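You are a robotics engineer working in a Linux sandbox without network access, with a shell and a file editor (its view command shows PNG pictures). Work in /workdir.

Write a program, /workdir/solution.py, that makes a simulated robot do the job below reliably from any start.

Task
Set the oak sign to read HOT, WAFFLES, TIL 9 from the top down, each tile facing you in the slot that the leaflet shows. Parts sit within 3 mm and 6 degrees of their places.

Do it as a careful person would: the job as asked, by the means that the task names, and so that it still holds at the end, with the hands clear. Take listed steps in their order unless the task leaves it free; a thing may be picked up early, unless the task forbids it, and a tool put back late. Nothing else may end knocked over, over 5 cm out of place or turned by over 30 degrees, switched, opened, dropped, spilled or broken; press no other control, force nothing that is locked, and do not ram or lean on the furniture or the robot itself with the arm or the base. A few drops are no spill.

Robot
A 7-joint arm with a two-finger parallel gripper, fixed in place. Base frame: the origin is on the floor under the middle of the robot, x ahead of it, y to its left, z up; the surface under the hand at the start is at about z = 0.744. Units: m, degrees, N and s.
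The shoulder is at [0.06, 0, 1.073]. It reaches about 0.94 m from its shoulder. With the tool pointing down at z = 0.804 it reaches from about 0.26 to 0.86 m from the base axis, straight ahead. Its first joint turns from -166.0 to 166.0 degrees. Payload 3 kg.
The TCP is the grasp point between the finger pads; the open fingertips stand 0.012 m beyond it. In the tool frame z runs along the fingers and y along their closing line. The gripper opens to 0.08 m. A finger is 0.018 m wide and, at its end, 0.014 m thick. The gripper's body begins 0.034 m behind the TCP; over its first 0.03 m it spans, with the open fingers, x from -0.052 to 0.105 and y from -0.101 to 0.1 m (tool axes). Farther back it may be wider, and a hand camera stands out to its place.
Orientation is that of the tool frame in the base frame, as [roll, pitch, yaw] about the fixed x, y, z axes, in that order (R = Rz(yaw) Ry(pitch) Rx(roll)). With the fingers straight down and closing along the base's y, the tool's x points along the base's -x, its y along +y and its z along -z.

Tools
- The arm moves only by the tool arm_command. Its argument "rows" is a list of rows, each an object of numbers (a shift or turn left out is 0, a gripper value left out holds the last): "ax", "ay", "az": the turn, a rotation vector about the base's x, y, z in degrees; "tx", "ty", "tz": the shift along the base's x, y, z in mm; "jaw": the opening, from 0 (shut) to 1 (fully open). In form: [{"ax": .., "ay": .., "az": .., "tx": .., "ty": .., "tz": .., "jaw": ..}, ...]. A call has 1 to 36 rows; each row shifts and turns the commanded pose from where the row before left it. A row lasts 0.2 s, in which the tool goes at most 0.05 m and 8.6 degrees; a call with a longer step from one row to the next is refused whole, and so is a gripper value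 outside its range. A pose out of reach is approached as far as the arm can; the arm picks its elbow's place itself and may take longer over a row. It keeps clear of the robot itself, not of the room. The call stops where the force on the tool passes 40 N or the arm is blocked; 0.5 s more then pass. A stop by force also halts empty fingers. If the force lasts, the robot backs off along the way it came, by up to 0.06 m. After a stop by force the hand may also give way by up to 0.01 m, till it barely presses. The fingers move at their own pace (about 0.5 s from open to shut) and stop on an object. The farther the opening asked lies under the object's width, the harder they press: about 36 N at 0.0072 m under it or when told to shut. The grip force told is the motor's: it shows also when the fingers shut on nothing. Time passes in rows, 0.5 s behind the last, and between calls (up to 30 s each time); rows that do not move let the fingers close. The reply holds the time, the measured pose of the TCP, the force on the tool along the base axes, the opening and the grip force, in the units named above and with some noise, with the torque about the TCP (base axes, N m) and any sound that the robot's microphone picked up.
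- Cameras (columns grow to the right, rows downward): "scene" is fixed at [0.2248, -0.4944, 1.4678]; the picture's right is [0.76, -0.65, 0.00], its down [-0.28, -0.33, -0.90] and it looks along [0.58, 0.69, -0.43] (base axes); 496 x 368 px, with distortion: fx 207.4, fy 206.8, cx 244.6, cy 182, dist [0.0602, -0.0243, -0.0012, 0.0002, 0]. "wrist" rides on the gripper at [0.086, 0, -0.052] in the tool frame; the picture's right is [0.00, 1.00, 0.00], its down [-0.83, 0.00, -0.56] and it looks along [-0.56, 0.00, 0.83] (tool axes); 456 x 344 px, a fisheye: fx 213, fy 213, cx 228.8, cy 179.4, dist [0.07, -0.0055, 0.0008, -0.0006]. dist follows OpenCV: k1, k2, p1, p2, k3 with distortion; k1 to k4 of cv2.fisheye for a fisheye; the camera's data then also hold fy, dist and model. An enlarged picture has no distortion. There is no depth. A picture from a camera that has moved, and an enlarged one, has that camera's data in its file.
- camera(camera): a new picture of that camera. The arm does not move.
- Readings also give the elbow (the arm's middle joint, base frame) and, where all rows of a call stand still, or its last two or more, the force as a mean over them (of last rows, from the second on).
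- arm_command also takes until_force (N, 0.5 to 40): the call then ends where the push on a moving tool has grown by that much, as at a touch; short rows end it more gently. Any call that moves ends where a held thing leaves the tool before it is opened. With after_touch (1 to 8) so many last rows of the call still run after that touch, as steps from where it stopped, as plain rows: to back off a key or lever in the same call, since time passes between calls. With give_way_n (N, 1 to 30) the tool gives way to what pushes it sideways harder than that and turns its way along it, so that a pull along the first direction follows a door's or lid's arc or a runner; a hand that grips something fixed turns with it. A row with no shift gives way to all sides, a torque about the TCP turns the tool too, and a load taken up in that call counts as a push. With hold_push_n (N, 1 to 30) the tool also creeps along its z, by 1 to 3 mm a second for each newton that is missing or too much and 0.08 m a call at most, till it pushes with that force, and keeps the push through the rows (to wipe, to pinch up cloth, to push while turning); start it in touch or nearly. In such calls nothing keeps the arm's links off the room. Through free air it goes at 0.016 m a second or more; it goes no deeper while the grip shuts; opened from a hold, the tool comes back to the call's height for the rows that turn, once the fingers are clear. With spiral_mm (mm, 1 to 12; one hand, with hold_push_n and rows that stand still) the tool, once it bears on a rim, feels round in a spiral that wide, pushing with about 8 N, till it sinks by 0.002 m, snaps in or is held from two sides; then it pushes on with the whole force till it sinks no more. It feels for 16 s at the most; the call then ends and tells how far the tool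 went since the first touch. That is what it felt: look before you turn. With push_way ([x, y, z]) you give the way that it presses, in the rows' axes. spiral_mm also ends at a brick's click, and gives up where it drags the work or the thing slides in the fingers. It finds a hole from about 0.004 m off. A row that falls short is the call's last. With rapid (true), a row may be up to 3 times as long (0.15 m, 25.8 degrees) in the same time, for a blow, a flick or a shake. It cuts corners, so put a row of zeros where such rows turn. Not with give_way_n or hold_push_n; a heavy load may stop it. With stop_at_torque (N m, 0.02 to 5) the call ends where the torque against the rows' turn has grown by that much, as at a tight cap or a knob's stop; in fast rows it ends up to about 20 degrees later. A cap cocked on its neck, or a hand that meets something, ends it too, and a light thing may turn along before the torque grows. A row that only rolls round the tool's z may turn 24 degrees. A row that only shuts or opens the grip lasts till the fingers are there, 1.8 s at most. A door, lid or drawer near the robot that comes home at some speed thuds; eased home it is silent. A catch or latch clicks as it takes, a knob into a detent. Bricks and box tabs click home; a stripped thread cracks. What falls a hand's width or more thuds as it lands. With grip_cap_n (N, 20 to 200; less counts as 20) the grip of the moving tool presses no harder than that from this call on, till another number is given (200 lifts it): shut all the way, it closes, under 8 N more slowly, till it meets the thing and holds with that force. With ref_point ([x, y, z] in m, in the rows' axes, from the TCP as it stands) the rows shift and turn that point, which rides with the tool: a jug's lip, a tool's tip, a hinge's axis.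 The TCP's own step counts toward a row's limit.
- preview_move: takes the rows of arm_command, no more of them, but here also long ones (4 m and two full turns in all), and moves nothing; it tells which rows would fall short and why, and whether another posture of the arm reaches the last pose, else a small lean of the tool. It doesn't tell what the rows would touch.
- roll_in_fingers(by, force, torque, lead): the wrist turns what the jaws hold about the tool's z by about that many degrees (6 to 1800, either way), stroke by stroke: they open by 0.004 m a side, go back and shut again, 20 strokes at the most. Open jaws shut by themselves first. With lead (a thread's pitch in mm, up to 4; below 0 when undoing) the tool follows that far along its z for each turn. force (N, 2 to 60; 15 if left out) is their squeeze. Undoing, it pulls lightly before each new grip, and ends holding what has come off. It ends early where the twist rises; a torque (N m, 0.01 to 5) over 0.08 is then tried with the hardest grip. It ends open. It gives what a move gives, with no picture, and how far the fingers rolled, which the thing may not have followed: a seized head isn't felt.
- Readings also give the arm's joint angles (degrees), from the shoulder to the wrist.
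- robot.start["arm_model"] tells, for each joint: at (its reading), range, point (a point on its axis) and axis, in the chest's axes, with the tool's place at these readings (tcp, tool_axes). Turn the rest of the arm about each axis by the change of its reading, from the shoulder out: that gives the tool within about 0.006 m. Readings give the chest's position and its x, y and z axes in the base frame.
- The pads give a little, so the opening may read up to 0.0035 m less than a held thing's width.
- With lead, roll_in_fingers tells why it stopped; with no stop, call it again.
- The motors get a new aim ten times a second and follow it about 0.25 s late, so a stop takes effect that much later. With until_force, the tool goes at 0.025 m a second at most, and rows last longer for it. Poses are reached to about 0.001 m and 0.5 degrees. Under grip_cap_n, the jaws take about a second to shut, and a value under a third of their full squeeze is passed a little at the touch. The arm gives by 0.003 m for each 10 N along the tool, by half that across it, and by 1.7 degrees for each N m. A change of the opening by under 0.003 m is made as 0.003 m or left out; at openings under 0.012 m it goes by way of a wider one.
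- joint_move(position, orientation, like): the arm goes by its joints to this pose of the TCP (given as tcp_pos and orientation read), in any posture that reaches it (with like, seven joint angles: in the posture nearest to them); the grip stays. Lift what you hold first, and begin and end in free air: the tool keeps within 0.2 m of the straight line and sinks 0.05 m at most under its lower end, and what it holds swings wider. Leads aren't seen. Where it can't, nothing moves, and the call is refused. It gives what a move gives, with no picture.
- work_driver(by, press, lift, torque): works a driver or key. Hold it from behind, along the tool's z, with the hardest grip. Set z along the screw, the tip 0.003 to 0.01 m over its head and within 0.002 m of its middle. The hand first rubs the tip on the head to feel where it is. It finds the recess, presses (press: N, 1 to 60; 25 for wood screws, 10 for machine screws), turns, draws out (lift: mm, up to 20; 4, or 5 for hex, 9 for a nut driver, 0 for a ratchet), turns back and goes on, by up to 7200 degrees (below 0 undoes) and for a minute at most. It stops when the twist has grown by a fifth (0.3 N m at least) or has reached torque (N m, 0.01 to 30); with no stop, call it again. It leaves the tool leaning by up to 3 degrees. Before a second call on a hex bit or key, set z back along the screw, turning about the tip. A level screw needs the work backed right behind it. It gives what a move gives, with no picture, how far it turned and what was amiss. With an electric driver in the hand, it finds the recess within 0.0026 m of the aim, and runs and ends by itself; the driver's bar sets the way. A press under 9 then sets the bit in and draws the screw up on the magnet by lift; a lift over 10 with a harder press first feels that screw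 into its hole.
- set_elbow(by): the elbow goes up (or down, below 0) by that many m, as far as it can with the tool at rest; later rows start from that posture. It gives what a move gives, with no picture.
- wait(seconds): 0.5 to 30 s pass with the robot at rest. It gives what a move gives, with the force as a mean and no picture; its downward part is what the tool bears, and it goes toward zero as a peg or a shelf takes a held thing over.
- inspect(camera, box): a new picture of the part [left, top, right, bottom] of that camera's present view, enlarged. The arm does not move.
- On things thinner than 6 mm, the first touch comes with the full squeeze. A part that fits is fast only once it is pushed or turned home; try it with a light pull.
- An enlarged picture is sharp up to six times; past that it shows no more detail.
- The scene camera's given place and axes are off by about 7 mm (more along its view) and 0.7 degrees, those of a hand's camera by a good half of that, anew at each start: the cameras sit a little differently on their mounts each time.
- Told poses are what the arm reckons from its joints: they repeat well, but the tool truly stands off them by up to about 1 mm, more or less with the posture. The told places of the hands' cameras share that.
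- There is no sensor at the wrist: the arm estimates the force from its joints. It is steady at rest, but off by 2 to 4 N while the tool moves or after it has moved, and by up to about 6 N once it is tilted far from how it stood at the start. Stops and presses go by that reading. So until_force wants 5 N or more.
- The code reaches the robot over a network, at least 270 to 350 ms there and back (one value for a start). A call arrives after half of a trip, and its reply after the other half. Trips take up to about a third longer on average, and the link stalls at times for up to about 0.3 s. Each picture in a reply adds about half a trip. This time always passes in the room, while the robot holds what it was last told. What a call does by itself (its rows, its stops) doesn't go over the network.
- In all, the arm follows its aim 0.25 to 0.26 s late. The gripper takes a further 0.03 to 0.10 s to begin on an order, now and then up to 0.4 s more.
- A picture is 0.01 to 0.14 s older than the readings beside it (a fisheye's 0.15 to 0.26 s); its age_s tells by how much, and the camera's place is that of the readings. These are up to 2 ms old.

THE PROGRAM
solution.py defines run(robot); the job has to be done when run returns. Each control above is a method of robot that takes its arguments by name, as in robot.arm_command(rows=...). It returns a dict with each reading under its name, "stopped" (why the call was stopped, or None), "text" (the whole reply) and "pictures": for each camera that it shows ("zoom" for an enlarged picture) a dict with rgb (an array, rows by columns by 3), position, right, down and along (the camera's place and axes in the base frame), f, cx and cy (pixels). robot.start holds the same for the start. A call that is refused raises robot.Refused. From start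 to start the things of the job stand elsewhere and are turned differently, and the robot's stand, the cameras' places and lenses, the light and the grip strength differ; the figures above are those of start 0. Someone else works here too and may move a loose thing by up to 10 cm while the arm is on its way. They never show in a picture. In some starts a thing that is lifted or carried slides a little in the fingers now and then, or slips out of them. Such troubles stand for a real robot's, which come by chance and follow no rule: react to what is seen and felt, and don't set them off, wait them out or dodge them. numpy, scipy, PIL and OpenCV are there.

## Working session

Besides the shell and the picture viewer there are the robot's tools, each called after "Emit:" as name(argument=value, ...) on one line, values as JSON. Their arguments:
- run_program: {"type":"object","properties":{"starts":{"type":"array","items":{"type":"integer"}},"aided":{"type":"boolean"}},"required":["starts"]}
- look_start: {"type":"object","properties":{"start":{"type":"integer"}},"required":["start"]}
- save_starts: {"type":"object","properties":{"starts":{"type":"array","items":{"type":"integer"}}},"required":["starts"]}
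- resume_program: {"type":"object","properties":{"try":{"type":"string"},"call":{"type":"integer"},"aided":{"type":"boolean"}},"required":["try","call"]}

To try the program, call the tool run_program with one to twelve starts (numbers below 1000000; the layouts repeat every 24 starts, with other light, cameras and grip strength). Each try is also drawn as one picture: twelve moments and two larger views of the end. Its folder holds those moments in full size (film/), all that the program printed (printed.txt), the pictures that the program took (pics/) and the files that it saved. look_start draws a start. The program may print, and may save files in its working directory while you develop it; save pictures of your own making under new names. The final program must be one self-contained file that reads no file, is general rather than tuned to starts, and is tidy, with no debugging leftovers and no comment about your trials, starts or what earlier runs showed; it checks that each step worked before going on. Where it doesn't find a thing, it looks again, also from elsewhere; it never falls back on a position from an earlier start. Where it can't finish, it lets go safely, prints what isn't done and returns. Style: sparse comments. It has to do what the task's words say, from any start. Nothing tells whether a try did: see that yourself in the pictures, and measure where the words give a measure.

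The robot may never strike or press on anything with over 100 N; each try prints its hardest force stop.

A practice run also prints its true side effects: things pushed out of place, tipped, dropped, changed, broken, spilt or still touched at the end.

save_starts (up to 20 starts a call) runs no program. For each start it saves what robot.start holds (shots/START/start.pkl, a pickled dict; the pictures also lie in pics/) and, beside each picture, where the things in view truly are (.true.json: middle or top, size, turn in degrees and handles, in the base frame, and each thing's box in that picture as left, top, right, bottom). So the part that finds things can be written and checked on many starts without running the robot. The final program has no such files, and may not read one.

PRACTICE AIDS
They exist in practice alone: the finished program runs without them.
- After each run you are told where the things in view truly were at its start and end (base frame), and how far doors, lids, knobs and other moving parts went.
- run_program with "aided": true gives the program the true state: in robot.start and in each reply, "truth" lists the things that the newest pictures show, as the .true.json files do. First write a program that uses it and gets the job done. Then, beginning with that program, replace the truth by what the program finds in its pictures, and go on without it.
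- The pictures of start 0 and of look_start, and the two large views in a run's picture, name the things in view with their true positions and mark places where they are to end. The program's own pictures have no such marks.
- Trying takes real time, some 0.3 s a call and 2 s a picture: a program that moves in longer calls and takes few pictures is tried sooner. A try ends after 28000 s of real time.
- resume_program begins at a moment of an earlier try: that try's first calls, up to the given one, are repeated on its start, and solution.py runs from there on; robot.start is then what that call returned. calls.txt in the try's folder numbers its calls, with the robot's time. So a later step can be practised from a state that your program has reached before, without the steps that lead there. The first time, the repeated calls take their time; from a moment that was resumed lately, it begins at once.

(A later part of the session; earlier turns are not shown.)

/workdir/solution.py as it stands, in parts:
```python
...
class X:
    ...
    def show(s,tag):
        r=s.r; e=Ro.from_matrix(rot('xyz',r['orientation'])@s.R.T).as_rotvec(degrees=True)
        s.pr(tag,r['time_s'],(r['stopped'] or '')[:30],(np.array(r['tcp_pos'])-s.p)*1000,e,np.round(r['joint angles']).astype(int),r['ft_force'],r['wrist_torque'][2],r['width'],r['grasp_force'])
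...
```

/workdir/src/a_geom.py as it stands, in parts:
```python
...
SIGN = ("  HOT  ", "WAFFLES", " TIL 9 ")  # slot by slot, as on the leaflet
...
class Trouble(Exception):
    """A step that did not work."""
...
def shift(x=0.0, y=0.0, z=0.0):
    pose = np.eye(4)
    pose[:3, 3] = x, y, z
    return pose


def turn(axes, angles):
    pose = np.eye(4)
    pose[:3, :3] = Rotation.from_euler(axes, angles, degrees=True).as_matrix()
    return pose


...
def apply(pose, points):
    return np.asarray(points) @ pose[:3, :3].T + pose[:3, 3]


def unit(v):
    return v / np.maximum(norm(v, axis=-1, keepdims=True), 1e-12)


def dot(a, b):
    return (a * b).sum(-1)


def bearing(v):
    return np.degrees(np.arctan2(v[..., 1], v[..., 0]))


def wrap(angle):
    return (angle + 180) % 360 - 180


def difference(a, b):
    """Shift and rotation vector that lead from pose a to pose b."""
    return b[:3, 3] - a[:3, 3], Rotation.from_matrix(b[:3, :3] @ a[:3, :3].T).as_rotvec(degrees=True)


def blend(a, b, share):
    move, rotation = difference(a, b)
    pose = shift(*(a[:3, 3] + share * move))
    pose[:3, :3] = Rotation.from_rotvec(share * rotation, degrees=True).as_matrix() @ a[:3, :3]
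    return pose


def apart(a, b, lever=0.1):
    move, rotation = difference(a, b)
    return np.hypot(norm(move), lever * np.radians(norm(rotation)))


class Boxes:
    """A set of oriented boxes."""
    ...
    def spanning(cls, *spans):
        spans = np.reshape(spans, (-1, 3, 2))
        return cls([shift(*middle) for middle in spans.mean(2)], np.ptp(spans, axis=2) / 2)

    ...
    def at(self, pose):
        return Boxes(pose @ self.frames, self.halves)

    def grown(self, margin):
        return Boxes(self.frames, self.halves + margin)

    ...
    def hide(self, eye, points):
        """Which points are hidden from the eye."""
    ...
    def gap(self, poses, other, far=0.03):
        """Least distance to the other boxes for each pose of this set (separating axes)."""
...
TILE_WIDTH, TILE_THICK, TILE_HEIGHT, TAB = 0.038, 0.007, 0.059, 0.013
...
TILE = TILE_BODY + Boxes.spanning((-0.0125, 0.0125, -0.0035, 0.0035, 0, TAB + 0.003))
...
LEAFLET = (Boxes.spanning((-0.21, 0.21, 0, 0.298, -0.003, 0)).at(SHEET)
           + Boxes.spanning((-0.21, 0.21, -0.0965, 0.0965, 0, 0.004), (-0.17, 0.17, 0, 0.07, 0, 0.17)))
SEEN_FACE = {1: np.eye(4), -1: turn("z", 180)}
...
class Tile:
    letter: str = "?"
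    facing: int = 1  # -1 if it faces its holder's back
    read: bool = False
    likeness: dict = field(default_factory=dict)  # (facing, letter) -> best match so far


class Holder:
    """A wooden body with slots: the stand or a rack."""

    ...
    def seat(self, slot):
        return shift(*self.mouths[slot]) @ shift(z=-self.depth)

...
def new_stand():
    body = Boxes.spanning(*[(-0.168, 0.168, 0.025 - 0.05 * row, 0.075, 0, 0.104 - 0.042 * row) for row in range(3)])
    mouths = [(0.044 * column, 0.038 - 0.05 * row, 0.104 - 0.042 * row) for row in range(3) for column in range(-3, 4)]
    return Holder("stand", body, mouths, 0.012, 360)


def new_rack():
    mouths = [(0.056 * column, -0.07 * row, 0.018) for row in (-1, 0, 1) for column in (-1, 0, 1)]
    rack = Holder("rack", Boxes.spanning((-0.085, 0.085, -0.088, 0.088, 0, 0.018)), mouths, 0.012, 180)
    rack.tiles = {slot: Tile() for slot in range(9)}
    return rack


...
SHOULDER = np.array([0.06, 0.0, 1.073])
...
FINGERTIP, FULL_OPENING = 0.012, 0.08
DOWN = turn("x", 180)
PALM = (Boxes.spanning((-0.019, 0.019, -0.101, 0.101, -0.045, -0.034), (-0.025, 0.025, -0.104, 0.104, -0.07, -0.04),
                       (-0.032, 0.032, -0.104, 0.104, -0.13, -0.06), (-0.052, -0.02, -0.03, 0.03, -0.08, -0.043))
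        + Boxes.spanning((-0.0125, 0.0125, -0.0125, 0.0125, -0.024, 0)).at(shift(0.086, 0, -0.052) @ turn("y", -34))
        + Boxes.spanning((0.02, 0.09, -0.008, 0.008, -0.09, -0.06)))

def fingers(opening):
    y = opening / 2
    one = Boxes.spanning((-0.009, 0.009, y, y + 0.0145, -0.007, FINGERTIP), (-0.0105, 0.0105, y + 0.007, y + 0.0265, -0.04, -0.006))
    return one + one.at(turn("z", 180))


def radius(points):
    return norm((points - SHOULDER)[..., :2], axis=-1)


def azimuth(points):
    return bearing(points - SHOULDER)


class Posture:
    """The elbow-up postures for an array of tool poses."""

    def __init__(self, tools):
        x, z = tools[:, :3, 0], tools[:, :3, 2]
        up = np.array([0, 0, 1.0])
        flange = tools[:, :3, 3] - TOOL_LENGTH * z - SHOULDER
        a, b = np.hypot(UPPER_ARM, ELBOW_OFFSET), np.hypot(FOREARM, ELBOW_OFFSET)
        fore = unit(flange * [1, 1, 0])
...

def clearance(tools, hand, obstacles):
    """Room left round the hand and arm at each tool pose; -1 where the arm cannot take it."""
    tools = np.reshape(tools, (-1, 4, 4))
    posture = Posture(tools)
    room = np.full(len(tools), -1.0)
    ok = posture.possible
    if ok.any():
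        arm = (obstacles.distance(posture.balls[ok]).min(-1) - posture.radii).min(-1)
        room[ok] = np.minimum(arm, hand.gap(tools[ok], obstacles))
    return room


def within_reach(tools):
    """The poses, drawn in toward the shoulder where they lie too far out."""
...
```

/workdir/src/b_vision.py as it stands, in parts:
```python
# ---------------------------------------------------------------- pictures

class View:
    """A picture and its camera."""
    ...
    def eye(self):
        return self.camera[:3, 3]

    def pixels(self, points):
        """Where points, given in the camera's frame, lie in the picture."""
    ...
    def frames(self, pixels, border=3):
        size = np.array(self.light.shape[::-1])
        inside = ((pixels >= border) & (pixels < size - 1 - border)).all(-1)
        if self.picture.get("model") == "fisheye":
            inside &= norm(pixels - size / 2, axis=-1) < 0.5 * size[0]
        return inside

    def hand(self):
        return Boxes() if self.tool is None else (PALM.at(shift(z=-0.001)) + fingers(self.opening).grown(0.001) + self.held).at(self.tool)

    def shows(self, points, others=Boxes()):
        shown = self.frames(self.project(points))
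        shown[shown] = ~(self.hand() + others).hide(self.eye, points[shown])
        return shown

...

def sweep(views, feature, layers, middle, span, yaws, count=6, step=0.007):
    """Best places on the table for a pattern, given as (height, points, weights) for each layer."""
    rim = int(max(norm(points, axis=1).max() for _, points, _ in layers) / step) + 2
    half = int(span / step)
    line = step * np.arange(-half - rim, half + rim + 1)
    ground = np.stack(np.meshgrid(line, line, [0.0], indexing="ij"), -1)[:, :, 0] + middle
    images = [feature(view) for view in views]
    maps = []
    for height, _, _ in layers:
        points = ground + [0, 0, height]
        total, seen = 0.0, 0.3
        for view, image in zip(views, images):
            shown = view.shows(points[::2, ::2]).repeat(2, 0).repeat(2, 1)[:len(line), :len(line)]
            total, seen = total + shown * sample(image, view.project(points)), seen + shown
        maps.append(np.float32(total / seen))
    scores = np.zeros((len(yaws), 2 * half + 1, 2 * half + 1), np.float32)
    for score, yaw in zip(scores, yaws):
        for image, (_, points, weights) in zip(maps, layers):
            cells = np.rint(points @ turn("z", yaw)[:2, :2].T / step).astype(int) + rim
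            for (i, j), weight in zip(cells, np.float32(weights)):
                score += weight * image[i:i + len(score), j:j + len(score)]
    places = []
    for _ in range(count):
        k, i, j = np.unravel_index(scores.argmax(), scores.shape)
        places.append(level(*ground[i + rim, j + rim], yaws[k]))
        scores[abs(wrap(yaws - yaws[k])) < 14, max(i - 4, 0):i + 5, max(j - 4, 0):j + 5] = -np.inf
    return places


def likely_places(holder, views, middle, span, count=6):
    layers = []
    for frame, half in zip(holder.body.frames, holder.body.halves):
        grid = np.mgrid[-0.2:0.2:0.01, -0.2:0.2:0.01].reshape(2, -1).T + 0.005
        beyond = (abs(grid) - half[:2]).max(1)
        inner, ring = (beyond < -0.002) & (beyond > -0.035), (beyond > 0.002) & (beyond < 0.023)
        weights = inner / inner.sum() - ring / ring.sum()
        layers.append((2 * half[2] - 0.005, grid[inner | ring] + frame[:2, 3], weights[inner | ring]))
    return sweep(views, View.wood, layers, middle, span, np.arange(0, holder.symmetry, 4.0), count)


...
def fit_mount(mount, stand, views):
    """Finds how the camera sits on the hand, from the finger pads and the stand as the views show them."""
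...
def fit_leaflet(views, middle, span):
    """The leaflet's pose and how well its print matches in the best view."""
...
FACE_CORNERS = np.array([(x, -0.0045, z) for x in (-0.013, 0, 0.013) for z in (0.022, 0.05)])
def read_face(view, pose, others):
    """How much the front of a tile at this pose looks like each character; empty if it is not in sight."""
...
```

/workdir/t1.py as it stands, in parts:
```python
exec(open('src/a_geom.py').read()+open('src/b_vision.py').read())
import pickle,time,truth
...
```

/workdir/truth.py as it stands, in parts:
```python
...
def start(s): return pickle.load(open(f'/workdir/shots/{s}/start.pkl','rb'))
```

```bash
cd /workdir && python - <<'E'
s=open('src/a_geom.py').read()
a=s.index('PALM = '); b=s.index('def fingers')
s=s[:a]+'''PALM = Boxes.spanning((-0.019, 0.019, -0.101, 0.101, -0.045, -0.034), (-0.025, 0.025, -0.104, 0.104, -0.07, -0.04),
                      (-0.032, 0.032, -0.104, 0.104, -0.13, -0.06), (-0.052, -0.02, -0.03, 0.03, -0.08, -0.043))
CAMERA = (Boxes.spanning((-0.0125, 0.0125, -0.0125, 0.0125, -0.024, 0)).at(shift(0.086, 0, -0.052) @ turn("y", -34))
          + Boxes.spanning((0.02, 0.09, -0.008, 0.008, -0.09, -0.06)))


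'''+s[b:]
s=s.replace('''def radius(points):''','''def hand(opening):
    return PALM + CAMERA + fingers(opening)


def radius(points):''')
s=s.replace('''class Posture:''','''def polar(pose):
    """A tool pose as heading, radius, height, spin, and lean to the side and inward."""
    heading = azimuth(pose[:3, 3])
    axes = (turn("z", -heading) @ pose)[:3, :3]
    lean = unit(np.cross([0, 0, -1], axes[:, 2])) * np.degrees(np.arccos(min(-axes[2, 2], 1)))
    spin = bearing(Rotation.from_rotvec(-lean, degrees=True).apply(axes[:, 0]))
    return np.array([heading, radius(pose[:3, 3]), pose[2, 3], wrap(spin + 135) - 135, *lean[:2]])


def from_polar(values):
    heading, reach, height, spin, *lean = np.reshape(values, (-1, 6)).T
    turned, spun = (Rotation.from_rotvec(np.outer(angle, [0, 0, 1]), degrees=True) for angle in (heading, spin))
    leaned = Rotation.from_rotvec(np.c_[lean[0], lean[1], 0 * spin], degrees=True)
    poses = np.tile(np.eye(4), (len(heading), 1, 1))
    poses[:, :3, :3] = (turned * leaned * spun).as_matrix()
    poses[:, :3, 3] = turned.apply(np.c_[reach, 0 * reach, height]) + [*SHOULDER[:2], 0]
    return poses @ DOWN


class Posture:''')
s=s.replace('def clearance(tools, hand, obstacles):','def clearance(tools, shape, obstacles):').replace('hand.gap(tools[ok]','shape.gap(tools[ok]')
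open('src/a_geom.py','w').write(s)
s=open('src/b_vision.py').read()
s=s.replace('''    def hand(self):
        return Boxes() if self.tool is None else (PALM.at(shift(z=-0.001)) + fingers(self.opening).grown(0.001) + self.held).at(self.tool)
''','''    def hand(self):
        return Boxes() if self.tool is None else (PALM + fingers(self.opening).grown(0.001) + self.held).at(self.tool)
''')
open('src/b_vision.py','w').write(s)
E
cat > src/c_arm.py <<'E'
# ---------------------------------------------------------------- the arm

ROW_KEYS = ("tx", "ty", "tz", "ax", "ay", "az")
ZOOM = 130  # half the side of an enlarged picture, in pixels


class Arm:
    def __init__(self, robot):
        self.robot = robot
        self.note(robot.start)
        self.aim = self.pose
        self.lens = View(robot.start["pictures"]["wrist"], self.pose)
        self.told_mount = self.mount = inv(self.pose) @ self.lens.camera
        self.held = None  # pose of the held tile in the tool's frame

    def note(self, reply):
        self.reading, self.opening = reply, reply["width"]
        self.pose = shift(*reply["tcp_pos"]) @ turn("xyz", reply["orientation"])
        self.force = np.array(reply["ft_force"])

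    def load(self):
        return Boxes() if self.held is None else TILE.at(self.held)

    def follow(self, path, step=0.045, rest=0, opening=None, **options):
        """Goes straight from pose to pose; False if it was stopped."""
        rows = []
        for goal in path:
            move, rotation = difference(self.aim, goal)
            count = int(np.ceil(max(norm(move) / step, norm(rotation) / 8, 0.1)))
            rows += [dict(zip(ROW_KEYS, (np.r_[1000 * move, rotation] / count).tolist())) for _ in range(count)]
            self.aim = goal
        rows += [{"tz": 0} for _ in range(rest)]
        if opening is not None:
            rows[0]["jaw"] = opening / FULL_OPENING
        for first in range(0, len(rows), 36):
            self.note(self.robot.arm_command(rows=rows[first:first + 36], **options))
            if self.reading["stopped"]:
                self.aim = self.pose
                return False
        self.aim = blend(self.aim, self.pose, 0.3 if apart(self.aim, self.pose) < 0.003 else 1)
        return True

    def grip(self, opening):
        self.follow([], rest=1, opening=opening)

    def route(self, goal, obstacles, lowest):
        """The lowest clear way up, round and down to the goal."""
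        shape = hand(self.opening) + self.load()
        a, b = polar(self.aim), polar(goal)
        margin = min(0.02, max(clearance([self.aim, goal], shape, obstacles).min() - 0.002, 0.002))
        for height, inmost in product(np.arange(lowest, lowest + 0.3, 0.03), (1.0, 0.7, 0.55)):
            ends = np.array([a, b])
            ends[:, 1], ends[:, 2] = np.minimum(ends[:, 1], inmost), np.maximum(ends[:, 2], height)
            first, second = from_polar(np.linspace(*ends, 101)[:2])
            move, rotation = difference(first, second)
            count = int(100 * max(norm(move) / 0.04, norm(rotation) / 7.5)) + 2
            path = within_reach(from_polar(np.linspace(*ends, count)))
            if clearance(path, shape, obstacles).min() >= margin:
                return [*path, goal]
        raise Trouble("there is no clear way for the arm")

    def travel(self, goal, obstacles, lowest, opening=None):
        path = self.route(goal, obstacles, lowest)
        if norm(self.reading["elbow"] - Posture(self.pose[None]).elbow[0]) > 0.04 and self.follow(path[:1]):
            self.raise_elbow()
        if not self.follow(path, rest=1, opening=opening):
            raise Trouble(f"the arm was stopped on its way ({self.reading['stopped']})")

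    def raise_elbow(self):
        like = np.array(self.reading["joint angles"]) * [0, 1, 0, 1, 0, 1, 1]
        like[0] = azimuth(self.pose[:3, 3])
        try:
            self.note(self.robot.joint_move(position=self.reading["tcp_pos"], orientation=self.reading["orientation"],
                                            like=like.tolist()))
        except self.robot.Refused:
            self.note(self.robot.set_elbow(by=0.1))
        self.aim = self.pose

    def look(self, at=None, zoom=ZOOM):
        """A picture from the hand: the whole of it, or enlarged round a point."""
        if at is None:
            view = View(self.robot.camera(camera="wrist")["pictures"]["wrist"])
        else:
            middle = self.lens.pixels(apply(inv(self.pose @ self.mount), at))
            x, y = np.clip(middle, zoom, np.array(self.lens.light.shape[::-1]) - zoom).astype(int).tolist()
            view = View(self.robot.inspect(camera="wrist", box=[x - zoom, y - zoom, x + zoom, y + zoom])["pictures"]["zoom"])
        view.tool, view.opening, view.held = view.camera @ inv(self.told_mount), self.opening, self.load().grown(0.001)
        view.camera = view.tool @ self.mount
        return view


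E
cat > src/d_scene.py <<'E'
# ---------------------------------------------------------------- finding things

OVERVIEW = 1.13  # a height of the tool that clears everything on the table
ROUGH_TABLE = 0.744
CLEAR = 0.0025


class Scene:
    """Where things are, and the looking that it takes to know."""

    def __init__(self, arm):
        self.arm, self.stand, self.racks, self.leaflet = arm, new_stand(), [], None
        self.table = ROUGH_TABLE

    @property
    def holders(self):
        return [holder for holder in [self.stand, *self.racks] if holder.pose is not None]

    def around(self, holder=None):
        """Everything on the table but this holder, with a margin."""
        boxes = Boxes() if self.leaflet is None else LEAFLET.at(self.leaflet).grown(0.012)
        return sum((other.boxes().at(other.pose).grown(0.004) for other in self.holders if other is not holder), boxes)

    def obstacles(self, holder=None, without=None, pose=None):
        boxes = self.around(holder) + Boxes.spanning((-2, 2, -2, 2, 0, self.table))
        return boxes if holder is None else boxes + holder.boxes(without).at(holder.pose if pose is None else pose)

    def go(self, goal, opening=None):
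        far = norm((goal - self.arm.aim)[:2, 3]) > 0.2
        lowest = self.table + (0.175 if self.arm.held is None else 0.225) if far else min(goal[2, 3], self.arm.aim[2, 3])
        self.arm.travel(goal, self.obstacles(), lowest, opening)

    def best_fit(self, holder, views, middle, span, height_doubt=0.001):
        others = self.around(holder)
        close = [view for view in views if view.tool is not None]
        guesses = likely_places(holder, views, middle, span, others)
        fits = [fit_holder(holder, guess, close, others, height_doubt) for guess in guesses]
        return max(fits, key=lambda found: found[1].share * (found[1].count > 80))

    def survey(self):
        arm, stand = self.arm, self.stand
        views = [View(arm.robot.start["pictures"]["scene"]), arm.lens]
        middle = np.array([0.4, 0.1, self.table])
        heading = azimuth(likely_places(stand, views, middle, 0.8)[0][:3, 3])
        views = views[:1]
        for offset in (0, 30, -30, 60, -60, 95, -95):
            for turned, reach, spin in ((-22, 0.55, -180), (22, 0.55, -180), (0, 0.68, -90), (0, 0.68, -10)):
                goal = from_polar([np.clip(heading + offset + turned, -120, 120), reach, OVERVIEW, spin, 0, 0])[0]
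                arm.travel(goal, self.obstacles(), OVERVIEW)
                views.append(arm.look())
            if stand.pose is None:
                pose, fit = self.best_fit(stand, views[-2:], middle, 0.8, height_doubt=0.02)
                if fit.share < 0.5:
                    continue
                stand.pose, self.table = pose, pose[2, 3]
            if self.leaflet is None:
                pose, match = fit_leaflet(views[-4:], stand.pose[:3, 3], 0.75)
                if match < 0.7:
                    continue
                self.leaflet = pose
                self.calibrate()
            for view in views[1:]:
                view.camera = view.tool @ arm.mount
            while len(self.racks) < 2 and self.find_rack(views):
                pass
            if len(self.racks) == 2:
                return
        raise Trouble("the stand, the leaflet and both racks were not all found")

    def calibrate(self):
        arm, stand = self.arm, self.stand
        middle = apply(stand.pose, [0, 0, 0.06])
        views = []
        for spin in (-10, -95, -180):
            self.go(from_polar([azimuth(middle), min(radius(middle), 0.74), self.table + 0.21, spin, 0, 0])[0])
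            views.append(arm.look(apply(arm.pose, [0, 0, 0.06]), zoom=138))
        arm.mount, stand.pose, fit = fit_mount(arm.mount, stand, views)
        if fit.share < 0.75:
            raise Trouble("the stand does not look as it should")
        stand.home, self.table = stand.pose, stand.pose[2, 3]

    def find_rack(self, views):
        rack = new_rack()
        pose, fit = self.best_fit(rack, views, self.stand.pose[:3, 3], 0.65)
        if fit.share < 0.45:
            return False
        rack.pose = rack.home = pose
        self.racks.append(rack)
        return True

    def check(self, holder, at):
        """Looks at a point of the holder, brings the holder's pose up to date, and tells whether it stood as known."""
        view = self.arm.look(apply(holder.pose, at))
        pose, fit = fit_holder(holder, holder.pose, [view], self.around(holder), 0.0002)
        if fit.share > 0.6 and fit.count > 30 and apart(pose, holder.pose) < 0.006:
            holder.pose = pose
            self.read(holder, view)
            return view
        self.find_again(holder)
        return None

    def find_again(self, holder):
        arm, middle = self.arm, holder.pose[:3, 3]
        views = []
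        for spin in (polar(arm.aim)[3], -90, -180, 0, -270):
            self.go(within_reach(from_polar([azimuth(middle), radius(middle), self.table + 0.33, spin, 0, 0]))[0])
            views.append(arm.look())
            pose, fit = self.best_fit(holder, views, middle, 0.2)
            if fit.share > 0.7:
                holder.home, holder.pose = pose @ inv(holder.pose) @ holder.home, pose
                return
        raise Trouble(f"the {holder.name} was not found again")

    def read(self, holder, view):
        """Reads the tiles that the view shows, and shares the set's letters out among all tiles."""
        if holder is self.stand:
            return
        for (slot, tile), facing in product(holder.tiles.items(), SEEN_FACE):
            others = self.around(holder) + holder.boxes(slot).at(holder.pose)
            for letter, match in read_face(view, holder.pose @ holder.seat(slot) @ SEEN_FACE[facing], others).items():
                tile.likeness[facing, letter] = max(match, tile.likeness.get((facing, letter), -1))
            if tile.likeness:
                (tile.facing, letter), match = max(tile.likeness.items(), key=lambda item: item[1])
                tile.letter = letter if match > 0.8 else "?"

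    def viewpoint(self, holder, faces, used):
        """A tool pose, unlike those used, that shows as many of the faces (slot, facing) as well as can be."""
        arm = self.arm
        poses = np.array([holder.pose @ holder.seat(slot) @ SEEN_FACE[facing] for slot, facing in faces])
        middle = poses[:, :3, 3].mean(0)
        steps = np.arange(-0.15, 0.16, 0.05)
        grid = np.array(list(product(azimuth(middle) + np.degrees(steps / radius(middle)), radius(middle) + steps,
                                     middle[2] + np.array([0.1, 0.15, 0.21]), range(-270, 1, 45), [0], (0, -25))))
        tools = within_reach(from_polar(grid))
        cameras = tools @ arm.mount
        letters = (poses @ [0, -0.004, 0.036, 1])[:, :3]
        rays = letters - cameras[:, None, :3, 3]
        slant = dot(unit(rays), poses[:, :3, 1])
        quality = np.minimum(slant, 0.55) * np.minimum(0.22 / norm(rays, axis=-1), 1)
        quality *= (slant > 0.3) & arm.lens.frames(arm.lens.pixels(rays @ cameras[:, :3, :3]), 45)
        effort = (abs(grid - polar(arm.aim)) * [0.001, 0.1, 0.1, 0.0004, 0, 0.001]).sum(1)
        best, most = None, -np.inf
        obstacles, solid = self.obstacles(), self.obstacles(holder)
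        corners = np.array([apply(pose, FACE_CORNERS) for pose in poses])
        for k in np.argsort(effort - quality.sum(1)):
            if quality[k].sum() - effort[k] <= most or not quality[k].any():
                break
            hidden = (solid + (PALM + fingers(arm.opening).grown(0.003)).at(tools[k])).hide(cameras[k, :3, 3], corners)
            gain = quality[k] @ ~hidden.any(1)
            if (gain > 0 and gain - effort[k] > most and all(apart(tools[k], pose) > 0.04 for pose in used)
                    and clearance(tools[k], hand(arm.opening), obstacles)[0] > 0.015):
                best, most = tools[k], gain - effort[k]
        return best

    def read_rack(self, rack):
        used = []
        for _ in range(6):
            facings = {tile.facing for tile in rack.tiles.values() if tile.letter != "?"} or set(SEEN_FACE)
            faces = [(slot, facing) for (slot, tile), facing in product(rack.tiles.items(), facings)
                     if tile.letter == "?" and not tile.is_blank(facing)]
            goal = self.viewpoint(rack, faces, used) if faces else None
            if goal is None:
                break
            self.go(goal, PICK_OPENING)
            if self.check(rack, rack.mouths[[slot for slot, _ in faces]].mean(0) + [0, 0, 0.02]):
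                used.append(goal)
        facings = {tile.facing for tile in rack.tiles.values() if tile.letter != "?"}
        rack.tiles = {slot: tile for slot, tile in rack.tiles.items() if not (facings and all(map(tile.is_blank, facings)))}


E
python - <<'E'
s=open('/workdir/src/a_geom.py').read()
s=s.replace('''    read: bool = False
''','').replace('''best match so far
''','''best match so far

    def is_blank(self, facing):
        return max((match for (side, _), match in self.likeness.items() if side == facing), default=1) < 0.6
''')
open('/workdir/src/a_geom.py','w').write(s)
s=open('/workdir/src/b_vision.py').read()
s=s.replace('def sweep(views, feature, layers, middle, span, yaws, count=6, step=0.007):','def sweep(views, feature, layers, middle, span, yaws, others=Boxes(), step=0.007):')
s=s.replace('view.shows(points[::2, ::2]).repeat','view.shows(points[::2, ::2], others).repeat').replace('for _ in range(count):\n        k,','for _ in range(6):\n        k,')
s=s.replace('def likely_places(holder, views, middle, span, count=6):','def likely_places(holder, views, middle, span, others=Boxes()):').replace('4.0), count)','4.0), others)')
open('/workdir/src/b_vision.py','w').write(s)
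E
cat > src/e_job.py <<'E'
# ---------------------------------------------------------------- planning

PICK_OPENING, RELEASE_OPENING = 0.022, 0.016
HOVER = 0.012  # of a tile's foot over its slot


def ranked(choices):
    costs, poses = zip(*sorted(choices, key=lambda choice: choice[0]))
    return np.array(costs), np.array(poses)


# Tool poses in a tile's frame: the side of the camera, the tilt, the shift along the tile, and the depth of the grip.
GRASP_COSTS, GRASPS = ranked(
    ((tilt / 14) ** 2 + abs(along) / 8 + ((20 - deep) / 7) ** 2,
     shift(along / 1000, 0, TILE_HEIGHT - deep / 1000) @ turn("y", tilt) @ shift(z=FINGERTIP) @ turn("z", side) @ DOWN)
    for side, tilt, along, deep in product((0, 180), (0, 8, -8, 16, -16, 23, -23, 30, -30), (0, 6, -6), (20, 16, 13, 11)))

# Poses in which a tile is let go, in its seat's frame. Leaning forward and only part of the way in, it keeps
# the hand off the rows above.
ENTRY_COSTS, ENTRIES = ranked(
    ((lean / 6) ** 2 + ((11 - deep) / 5) ** 2, shift(z=0.012 - deep / 2000) @ turn("x", lean) @ shift(z=-deep / 2000))
    for lean, deep in ((0, 11), (3, 11), (3, 8), (6, 7), (6, 5), (8, 5)))


def reachable(tools, opening, obstacles, rise=0.03):
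    """Which tool poses the arm can take, and come down to."""
    ok = clearance(tools, hand(opening), obstacles) >= CLEAR
    ok[ok] = clearance(shift(z=rise) @ tools[ok], hand(opening), obstacles) >= CLEAR
    return ok


def strain(tools):
    return np.maximum(Posture(tools).stretch - 0.69, 0) * 40


class Job:
    def __init__(self, robot):
        self.arm = Arm(robot)
        self.scene = Scene(self.arm)
        self.stand = self.scene.stand
        self.wanted = {slot: letter for slot, letter in enumerate("".join(SIGN)) if letter != " "}

    def missing(self):
        return {slot: letter for slot, letter in self.wanted.items() if slot not in self.stand.tiles}

    def pick_costs(self, holder, slot, pose=None):
        pose = holder.pose if pose is None else pose
        tools = pose @ holder.seat(slot) @ SEEN_FACE[holder.tiles[slot].facing] @ GRASPS
        ok = reachable(tools, PICK_OPENING, self.scene.obstacles(holder, slot, pose))
        return np.where(ok, GRASP_COSTS + strain(tools), np.inf)

    def entry_costs(self, holder, slot, grasps=GRASPS, pose=None):
        """Costs by entry and grasp."""
        pose = holder.pose if pose is None else pose
        tools = (pose @ holder.seat(slot) @ ENTRIES[:, None] @ grasps).reshape(-1, 4, 4)
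        ok = reachable(tools, RELEASE_OPENING, self.scene.obstacles(holder, slot, pose))
        return np.where(ok, strain(tools), np.inf).reshape(len(ENTRIES), -1) + ENTRY_COSTS[:, None]

    def approach(self, holder, slot, tool, height):
        """Goes over a tool pose, given in the holder's frame; False if the holder is no longer there."""
        self.scene.go(within_reach(shift(z=height) @ holder.pose @ tool)[0], PICK_OPENING if self.arm.held is None else None)
        return self.scene.check(holder, holder.mouths[slot]) is not None

    def pick(self, holder, slot, grasp):
        arm, tile = self.arm, holder.tiles[slot]
        place = holder.seat(slot) @ SEEN_FACE[tile.facing]
        if not self.approach(holder, slot, place @ grasp, 0.075):
            return None
        tool = holder.pose @ place @ grasp
        if not (arm.follow(within_reach(shift(z=0.03) @ tool)) and arm.follow([tool], step=0.01)):
            raise Trouble("the hand met something on its way to a tile")
        arm.grip(0)
        if abs(arm.opening - TILE_THICK) > 0.003:
            raise Trouble("the fingers found no tile")
        gripped = inv(arm.pose) @ holder.pose @ place
        arm.held = inv(grasp)
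        arm.held[[0, 2], 3] = gripped[[0, 2], 3]
        del holder.tiles[slot]
        arm.follow([shift(z=z) @ tool for z in (0.005, 0.01, 0.016, 0.03)], rest=1)
        self.check_grip()
        return tile

    def check_grip(self):
        arm = self.arm
        arm.look(apply(arm.pose @ arm.held, [0, 0, 0.03]), zoom=75)

    def place(self, tile, holder, slot):
        arm = self.arm
        for _ in range(4):
            costs = self.entry_costs(holder, slot, inv(arm.held)[None])[:, 0]
            entry = holder.seat(slot) @ ENTRIES[costs.argmin() if np.isfinite(costs.min()) else -1]
            if not self.approach(holder, slot, entry @ inv(arm.held), 0.05):
                continue
            self.check_grip()
            tool = holder.pose @ entry @ inv(arm.held)
            depth = holder.mouths[slot][2] - entry[2, 3]
            arm.follow([shift(z=depth + 0.005) @ tool], step=0.015)
            if arm.follow([tool], step=0.003, until_force=8):
                arm.grip(RELEASE_OPENING)
                arm.held, tile.facing, holder.tiles[slot] = None, 1, tile
                arm.follow([shift(z=0.03) @ tool], step=0.015)
                return
            arm.follow([shift(z=0.03) @ tool], step=0.015)
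        raise Trouble(f"the {tile.letter} did not go into its slot")

    def verify(self, slot):
        stand, scene = self.stand, self.scene
        goal = scene.viewpoint(stand, [(slot, 1)], [])
        if goal is not None:
            scene.go(goal)
            scene.check(stand, stand.mouths[slot])

    def step(self):
        missing = self.missing()
        row = min(missing) // 7
        best = np.inf, None
        for target, letter in missing.items():
            if target // 7 != row:
                continue
            entries = self.entry_costs(self.stand, target).min(0)
            for rack in self.scene.racks:
                for slot, tile in rack.tiles.items():
                    if tile.letter == letter:
                        costs = entries + self.pick_costs(rack, slot)
                        if costs.min() < best[0]:
                            best = costs.min(), (rack, slot, GRASPS[costs.argmin()], target)
            if best[1]:
                break
        if best[1] is None:
            raise Trouble("no tile of this row can be reached")
        rack, slot, grasp, target = best[1]
        tile = self.pick(rack, slot, grasp)
        if tile:
            self.place(tile, self.stand, target)
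            self.verify(target)

    def work(self):
        self.scene.survey()
        for rack in self.scene.racks:
            self.scene.read_rack(rack)
        while self.missing():
            self.step()


def run(robot):
    job = Job(robot)
    try:
        job.work()
    except Trouble as trouble:
        print("Not done:", trouble)
E
cat > dev.py <<'E'


# ======== dev harness
import pickle, time, traceback, sys
np.set_printoptions(precision=1, suppress=True, linewidth=220)
_out = None; _log = []; _n = [0]
def P(*a): print(f'[{_n[0]}]', *a, file=_out, flush=True)
def _p(T): return 'None' if T is None else f'({T[0,3]*1000:.1f},{T[1,3]*1000:.1f},{T[2,3]*1000:.1f},{bearing(T[:3,0]):.1f})'
class _Robot:
    def __init__(s, r): s.r = r; s.start = r.start; s.Refused = r.Refused
    def __getattr__(s, name):
        def f(**kw):
            _n[0] += 1
            fr = sys._getframe(1); who = []
            while fr and len(who) < 4:
                if fr.f_code.co_name not in ('g', 'follow'): who.append(fr.f_code.co_name)
                fr = fr.f_back
            try: r = getattr(s.r, name)(**kw)
            except Exception as e: P('REFUSED', name, e); raise
            a = _J[0].arm if _J else None
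            if 'tcp_pos' in r and name not in ('camera', 'inspect'):
                T = shift(*r['tcp_pos']) @ turn('xyz', r['orientation']); m, w = difference(a.aim, T)
                P('   mv' if name == 'arm_command' else '   ' + name, '<'.join(who[:3]), len(kw.get('rows', [])), f"t={r['time_s']}", 'err', m * 1000, w, 'F', r['ft_force'], 'w', r['width'], 'J', np.round(r['joint angles']).astype(int), 'STOP ' + r['stopped'] if r['stopped'] else '')
                extra = [l for l in r['text'].split('\n') if 'sound' in l.lower() or 'short' in l.lower() or 'hear' in l.lower()]
                if extra: P('NOTE', extra)
            sc = _J[0].scene
            state = dict(mount=a.mount, told=a.told_mount, held=a.held, opening=a.opening, leaflet=sc.leaflet, table=sc.table, holders=[(h.name, h.pose, {k: (t.letter, t.facing) for k, t in h.tiles.items()}) for h in sc.holders])
            r2 = dict(r); r2['pictures'] = {c: dict(p, rgb=cv2.imencode('.png', np.asarray(p['rgb']))[1]) for c, p in (r.get('pictures') or {}).items()}
            _log.append((_n[0], name, who, r2, state))
            return r
        return f
_J = []
def _wrap(owner, name, show):
    f = getattr(owner, name) if owner else globals()[name]
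    def g(*a, **k):
        t = time.process_time()
        try: r = f(*a, **k)
        except Trouble as e: P('TROUBLE in', name, e); raise
        P(name, show(r, *a), f'{time.process_time()-t:.1f}s'); return r
    setattr(owner, name, g) if owner else globals().__setitem__(name, g)
_fh = fit_holder
def fit_holder(h, g, v, *a, **k):
    p, f = _fh(h, g, v, *a, **k)
    if sys._getframe(1).f_code.co_name in ('check',): P('  fit', h.name, f'{f.share:.2f} n={f.count} d={apart(p,g)*1000:.1f}', _p(p))
    return p, f
_tl = lambda h: ' '.join(f'{k}{t.letter}{"+-"[t.facing<0]}{max(t.likeness.values(),default=0):.2f}' for k, t in h.tiles.items())
_wrap(Scene, 'best_fit', lambda r, s, h, *a: f'{h.name} {_p(r[0])} {r[1].share:.2f} n={r[1].count}')
_wrap(None, 'fit_leaflet', lambda r, *a: f'{_p(r[0])} {r[1]:.2f}')
_wrap(None, 'fit_mount', lambda r, *a: f'{r[0][:3,3]*1000} {_p(r[1])} {r[2].share:.2f}')
_wrap(Scene, 'read_rack', lambda r, s, h: _tl(h))
_wrap(Scene, 'find_again', lambda r, s, h, *a: f'MOVED {h.name} {_p(h.pose)}')
_gs = lambda g: f'side {np.sign(g[0,0]):.0f} tilt {np.degrees(np.arcsin(g[0,2])):.0f} tip {apply(g,[0,0,FINGERTIP])[[0,2]]*1000-[0,59]}'
_wrap(Job, 'pick', lambda r, s, h, k, g: f'{r and r.letter} {h.name} {k} {_gs(g)}')
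_wrap(Job, 'place', lambda r, s, t, h, k: f'{t.letter} {h.name} {k} -> {r}')
exec(EXTRA)
_ji = Job.__init__
def _init(s, r): _ji(s, r); _J[:] = [s]
Job.__init__ = _init
_run = run
def run(robot):
    global _out
    _out = open('out.txt', 'w'); t = time.time(); _log.clear(); _n[0] = 0
    try: _run(_Robot(robot))
    except Exception: P('CRASH', traceback.format_exc()); print('CRASH', traceback.format_exc()[-600:])
    P('END real', round(time.time() - t), 'cpu', round(time.process_time()))
    pickle.dump(_log, open('log.pkl', 'wb'))
E
echo "" > extra.py
cat > build.py <<'E'
import sys,glob
s=''.join(open(f).read().rstrip('\n')+'\n\n\n' for f in sorted(glob.glob('/workdir/src/*.py'))).rstrip('\n')+'\n'
open('/workdir/clean.py','w').write(s)
if 'final' not in sys.argv: s+='\nEXTRA='+repr(open('/workdir/extra.py').read())+open('/workdir/dev.py').read()
compile(s,'solution.py','exec'); open('/workdir/solution.py','w').write(s); print(len(s.split('\n')),'lines')
E
python build.py && python - <<'E'
from clean import *
np.set_printoptions(precision=3,suppress=True)
T=from_polar([30,.7,.9,-180,5,-25])[0]; print(T,polar(T))
print(reachable(np.array([shift(2,0,1)]),.02,Boxes.spanning((0,1,0,1,0,1))))
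E
```

```text
1122 lines
[[-0.794 -0.514  0.323  0.666]
 [-0.437  0.853  0.284  0.35 ]
 [-0.422  0.084 -0.903  0.9  ]
 [ 0.     0.     0.     1.   ]] [  30.     0.7    0.9 -180.     5.   -25. ]
[False]
```

Emit:
run_program(starts=[1,9])

```text
start 1: the program ran to its end; ended at 276 s after 164 calls; force stops 0; side effects: none; picture: runs/010_start1/film.png
truly, at the start (base frame, m): oak sign stand middle [0.494, -0.316, 0.8], turned 178.0 degrees; letter a tile middle [0.808, -0.077, 0.783], turned -121.0 degrees; letter e tile middle [0.779, -0.125, 0.783], turned -121.0 degrees; letter f tile middle [0.75, -0.173, 0.783], turned -121.0 degrees; letter f tile middle [0.748, -0.041, 0.783], turned -121.0 degrees; letter h tile middle [0.719, -0.089, 0.783], turned -121.0 degrees; letter i tile middle [0.69, -0.137, 0.783], turned -121.0 degrees; letter l tile middle [0.688, -0.005, 0.783], turned -121.0 degrees; letter l tile middle [0.659, -0.053, 0.783], turned -121.0 degrees; letter o tile middle [0.395, -0.563, 0.783], turned -134.0 degrees; letter s tile middle [0.317, -0.643, 0.783], turned -134.0 degrees; letter t tile middle [0.345, -0.514, 0.783], turned -134.0 degrees; letter t tile middle [0.306, -0.554, 0.783], turned -134.0 degrees; letter w tile middle [0.267, -0.594, 0.783], turned -134.0 degrees; number nine tile middle [0.256, -0.505, 0.783], turned -134.0 degrees; number six tile middle [0.295, -0.465, 0.783], turned -134.0 degrees
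truly, at the end (base frame, m): oak sign stand middle [0.494, -0.316, 0.8], turned 178.0 degrees; letter a tile middle [0.582, -0.307, 0.827], turned 178.0 degrees; letter e tile middle [0.928, -0.01, 0.751], turned 154.0 degrees; letter f tile middle [0.494, -0.304, 0.827], turned 178.0 degrees; letter f tile middle [0.538, -0.305, 0.827], turned 178.0 degrees; letter h tile middle [0.536, -0.355, 0.869], turned 178.0 degrees; letter i tile middle [0.69, -0.137, 0.783], turned -121.0 degrees; letter l tile middle [0.687, -0.005, 0.783], turned -121.0 degrees; letter l tile middle [0.45, -0.302, 0.827], turned 178.0 degrees; letter o tile middle [0.493, -0.354, 0.869], turned 178.0 degrees; letter s tile middle [0.317, -0.643, 0.783], turned -135.0 degrees; letter t tile middle [0.345, -0.514, 0.783], turned -134.0 degrees; letter t tile middle [0.449, -0.352, 0.869], turned 178.0 degrees; letter w tile middle [0.627, -0.308, 0.827], turned 178.0 degrees; number nine tile middle [0.256, -0.505, 0.783], turned -134.0 degrees; letter m tile middle [0.63, -0.101, 0.783], turned -121.0 degrees
Not done: the arm was stopped on its way (stopped in row 6: the held thing left the tool; the commanded pose is now the measured one)

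start 9: the program ran to its end; ended at 438 s after 258 calls; force stops 0; side effects: none; picture: runs/010_start9/film.png
truly, at the start (base frame, m): oak sign stand middle [0.229, 0.504, 0.789], turned -145.0 degrees; letter a tile middle [0.042, 0.778, 0.773], turned -18.0 degrees; letter e tile middle [0.095, 0.76, 0.773], turned -18.0 degrees; letter f tile middle [0.148, 0.743, 0.773], turned -18.0 degrees; letter f tile middle [0.02, 0.711, 0.773], turned -18.0 degrees; letter h tile middle [0.073, 0.694, 0.773], turned -18.0 degrees; letter i tile middle [0.127, 0.677, 0.773], turned -18.0 degrees; letter l tile middle [-0.002, 0.644, 0.773], turned -18.0 degrees; letter l tile middle [0.052, 0.627, 0.773], turned -18.0 degrees; letter o tile middle [0.544, 0.498, 0.773], turned -67.0 degrees; letter s tile middle [0.588, 0.395, 0.773], turned -67.0 degrees; letter t tile middle [0.48, 0.471, 0.773], turned -67.0 degrees; letter t tile middle [0.502, 0.419, 0.773], turned -67.0 degrees; letter w tile middle [0.524, 0.367, 0.773], turned -67.0 degrees; number nine tile middle [0.437, 0.392, 0.773], turned -67.0 degrees; number six tile middle [0.416, 0.443, 0.773], turned -67.0 degrees
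truly, at the end (base frame, m): oak sign stand middle [0.229, 0.504, 0.789], turned -145.0 degrees; letter a tile middle [0.294, 0.565, 0.817], turned -145.0 degrees; letter e tile middle [0.15, 0.463, 0.817], turned -145.0 degrees; letter f tile middle [0.223, 0.514, 0.817], turned -145.0 degrees; letter f tile middle [0.258, 0.539, 0.817], turned -145.0 degrees; letter h tile middle [0.287, 0.498, 0.859], turned -145.0 degrees; letter i tile middle [0.229, 0.58, 0.775], turned -145.0 degrees; letter l tile middle [0.193, 0.555, 0.775], turned -145.0 degrees; letter l tile middle [0.186, 0.488, 0.817], turned -145.0 degrees; letter o tile middle [0.251, 0.473, 0.859], turned -145.0 degrees; letter s tile middle [0.114, 0.438, 0.817], turned -145.0 degrees; letter t tile middle [0.265, 0.605, 0.775], turned -145.0 degrees; letter t tile middle [0.215, 0.447, 0.859], turned -145.0 degrees; letter w tile middle [0.33, 0.59, 0.817], turned -145.0 degrees; number nine tile middle [0.121, 0.504, 0.775], turned -145.0 degrees; letter m tile middle [0.105, 0.61, 0.773], turned -18.0 degrees
```

```bash
cd /workdir && grep -v '   mv' runs/010_start9/out.txt | head -60; tail -22 runs/010_start1/out.txt; grep -c joint_move runs/010_start9/out.txt; tail -1 runs/010_start9/out.txt
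```

```text
[8] best_fit stand (227.1,505.3,739.5,-145.3) 0.87 n=1004 2.1s
[8] fit_leaflet (770.1,557.9,739.5,-35.5) 0.93 1.4s
[10]    joint_move raise_elbow<travel<go 0 t=23.6 err [-0.1 -0.6  0.1] [-0.1  0.1 -0.1] F [0.3, -0.7, 0.4] w 0.08 J [  68   23    4   78   -2   79 -169] 
[16] fit_mount [ 88.6  -3.8 -54.8] (229.2,504.3,737.7,-144.8) 0.98 0.4s
[16] best_fit rack (72.6,694.6,735.7,162.2) 0.98 n=1751 0.9s
[16] best_fit rack (502.4,419.7,735.5,113.1) 0.93 n=980 0.9s
[18]   fit rack 0.99 n=422 d=1.0 (73.3,695.2,735.9,162.2)
[18] read_rack 0M-0.84 1L-0.97 2L-0.97 3I-0.96 4H-0.96 5F-0.95 6F-0.94 7E-0.96 8A-0.96 0.2s
[20]    joint_move raise_elbow<travel<go 0 t=45.0 err [-0.1  0.  -0.5] [-0.   0.   0.1] F [-0.3, -2.0, 0.2] w 0.0221 J [ 82  -3   7 143   2  15  88] 
[22]   fit rack 0.73 n=302 d=0.7 (502.7,420.1,735.9,113.0)
[22] read_rack 19-0.98 26-0.97 3W-0.93 4T-0.94 5T-0.97 6S-0.96 7P-0.96 8O-0.97 0.2s
[24]   fit rack 0.65 n=285 d=0.9 (72.9,694.6,736.4,162.2)
[29] pick H rack 4 side 1 tilt 0 tip [  0. -20.] 0.2s
[31]   fit stand 1.00 n=311 d=0.2 (229.2,504.3,737.9,-144.8)
[36] place H stand 2 -> None 0.1s
[38]   fit stand 0.95 n=435 d=0.2 (229.2,504.4,737.8,-144.8)
[40]   fit rack 0.69 n=191 d=1.0 (502.3,419.4,735.9,113.4)
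[45] pick O rack 8 side 1 tilt 0 tip [  0. -20.] 0.1s
[47]   fit stand 1.00 n=331 d=0.2 (229.0,504.4,737.9,-144.8)
[52] place O stand 3 -> None 0.1s
[54]   fit stand 0.95 n=512 d=0.4 (229.3,504.5,737.6,-144.7)
[56]   fit rack 0.66 n=262 d=0.9 (502.4,420.0,736.3,113.1)
[61] pick T rack 4 side 1 tilt 0 tip [  0. -20.] 0.1s
[63]   fit stand 0.97 n=343 d=1.4 (230.3,504.5,737.6,-145.2)
[68] place T stand 4 -> None 0.1s
[70]   fit stand 0.94 n=501 d=1.3 (229.3,504.5,737.7,-144.7)
[72]   fit rack 0.79 n=256 d=0.4 (502.1,420.0,736.6,113.1)
[77] pick W rack 3 side 1 tilt 0 tip [  0. -20.] 0.1s
[79]   fit stand 0.95 n=208 d=1.4 (228.5,504.9,737.8,-145.4)
[84] place W stand 7 -> None 0.1s
[86]   fit stand 0.92 n=264 d=1.3 (229.2,504.5,737.6,-144.8)
[88]   fit rack 0.64 n=158 d=0.9 (73.6,694.4,736.5,162.4)
[93] pick A rack 8 side 1 tilt 0 tip [ -6. -20.] 0.1s
[95]   fit stand 0.91 n=244 d=0.4 (229.1,504.2,737.8,-144.9)
[100] place A stand 8 -> None 0.1s
[102]   fit stand 0.87 n=330 d=0.5 (229.2,504.5,737.5,-144.8)
[104]   fit rack 0.73 n=240 d=0.6 (73.7,694.5,737.0,162.2)
[109] pick F rack 5 side 1 tilt 0 tip [  0. -11.] 0.1s
[111]    joint_move raise_elbow<travel<go 0 t=193.8 err [ 0.2 -0.7  1. ] [ 0.  -0.3  0. ] F [-0.5, -0.3, -1.0] w 0.0064 J [ 89  35   5  84  -4  61 -67] 
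[113]   fit stand 0.88 n=277 d=0.5 (228.7,504.4,737.6,-144.9)
[118] place F stand 9 -> None 0.1s
[120]   fit stand 0.82 n=359 d=0.7 (229.4,504.3,737.4,-144.7)
[122]   fit rack 0.86 n=291 d=0.7 (73.1,694.1,737.2,162.3)
[127] pick F rack 6 side 1 tilt 0 tip [  0. -11.] 0.1s
[129]   fit stand 0.90 n=283 d=0.4 (229.1,504.2,737.6,-144.8)
[134] place F stand 10 -> None 0.1s
[136]   fit stand 0.78 n=398 d=0.4 (229.4,504.4,737.4,-144.7)
[138]   fit rack 0.91 n=293 d=0.4 (73.1,694.4,737.3,162.2)
[143] pick L rack 1 side 1 tilt 0 tip [  0. -11.] 0.1s
[145]    joint_move raise_elbow<travel<go 0 t=250.5 err [-0.1 -0.3 -0.1] [-0.1  0.  -0. ] F [1.3, -0.4, -0.4] w 0.0064 J [ 82  23   9 127  -7  30 -66] 
[147]   fit stand 0.92 n=295 d=0.6 (228.9,504.4,737.6,-144.7)
[152] place L stand 11 -> None 0.1s
[154]   fit stand 0.76 n=357 d=0.2 (229.0,504.5,737.6,-144.7)
[156]   fit rack 0.90 n=251 d=0.4 (73.3,694.3,737.5,162.2)
[161] pick E rack 7 side 1 tilt -8 tip [  0. -20.] 0.1s
[163]   fit stand 0.94 n=303 d=0.5 (228.7,504.7,737.9,-144.8)
[168] place E stand 12 -> None 0.1s
[170]   fit stand 0.73 n=318 d=0.4 (228.9,504.8,737.6,-144.7)
[172]   fit rack 0.76 n=230 d=0.3 (501.9,419.9,736.8,113.1)
[177] pick S rack 6 side 1 tilt 0 tip [  0. -20.] 0.1s
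[146]    mv pick<step<work 5 t=247.9 err [-0.3  0.2 -0.1] [-0. -0.  0.] F [1.3, -0.2, -0.7] w 0.0059 J [-13  28   8 116  -6  36 -60] 
[147] pick L rack 1 side 1 tilt 0 tip [  0. -11.] 0.1s
[148]    mv travel<go<approach 15 t=252.3 err [-0.6 -0.   0.3] [-0.2 -0.1 -0. ] F [0.9, 1.0, -1.5] w 0.0059 J [-28   4  -9 141  -9  31 -27] 
[149]   fit stand 0.90 n=309 d=0.4 (493.7,-316.0,747.4,178.1)
[151]    mv place<step<work 3 t=254.8 err [ 0.2 -0.3 -0.3] [-0.2 -0.1 -0.1] F [1.6, -0.1, -1.6] w 0.0059 J [-28  10  -9 142  -8  26 -27] 
[152]    mv place<step<work 4 t=256.4 err [ 0.1 -0.2 -0.4] [-0.2 -0.1 -0.1] F [0.6, -0.3, -1.3] w 0.0059 J [-28  11  -9 142  -8  24 -27] 
[153]    mv grip<place<step 1 t=257.8 err [-0.  -0.1 -0.3] [-0.1  0.  -0.1] F [0.5, -0.3, -1.1] w 0.0159 J [-28  11  -9 142  -8  24 -27] 
[154]    mv place<step<work 3 t=259.3 err [-0.  -0.2 -0.2] [-0.2 -0.1 -0.1] F [1.0, 0.4, -1.6] w 0.0159 J [-28   7  -9 142  -8  28 -27] 
[154] place L stand 11 -> None 0.1s
[155]    mv travel<go<verify 8 t=261.7 err [-0.  -0.5 -0.5] [ 0.2 -0.  -0. ] F [0.8, 0.4, -0.8] w 0.0159 J [-24   8  -8 138   2  34  -2] 
[156]   fit stand 0.73 n=343 d=0.3 (493.7,-315.7,747.1,178.0)
[157]    mv travel<go<approach 16 t=266.4 err [0.4 0.2 0.1] [0.1 0.1 0.2] F [0.4, -0.1, -0.1] w 0.0219 J [-20  44  12  84   0  50 -71] 
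[158]   fit rack 0.89 n=240 d=0.4 (718.7,-89.1,747.2,59.3)
[159]    mv pick<step<work 1 t=268.0 err [ 0.  -0.4  1.3] [ 0.  -0.  -0.1] F [0.3, -0.6, 1.0] w 0.0219 J [-20  48  11  84  -1  46 -72] 
[160]    mv pick<step<work 4 t=269.7 err [ 0.2  0.3 -0.3] [ 0.1  0.1 -0.1] F [1.0, -1.4, 0.4] w 0.0219 J [-20  51  11  83  -1  44 -72] 
[161]    mv grip<pick<step 1 t=270.9 err [ 0.2  0.1 -0.2] [ 0.   0.1 -0.1] F [1.0, -1.4, 0.5] w 0.007 J [-20  51  11  83  -1  44 -72] 
[162]    mv pick<step<work 5 t=272.8 err [-0.3 -0.1 -0.3] [ 0.1  0.1 -0.1] F [0.9, -0.8, -0.9] w 0.007 J [-20  48  11  84  -1  46 -71] 
[163] pick E rack 7 side 1 tilt -8 tip [  0. -20.] 0.1s
[164]    mv travel<go<approach 19 t=275.4 err [327.3 132.2  73.7] [-0.3 -0.  53.1] F [0.9, -0.3, -0.4] w 0.0 J [-25  29  11  94   2  54 -68] STOP stopped in row 6: the held thing left the tool; the commanded pose is now the measured one
[164] NOTE ['heard: thud']
[164] TROUBLE in place the arm was stopped on its way (stopped in row 6: the held thing left the tool; the commanded pose is now the measured one)
[164] END real 249 cpu 12
6
[258] END real 390 cpu 18
```

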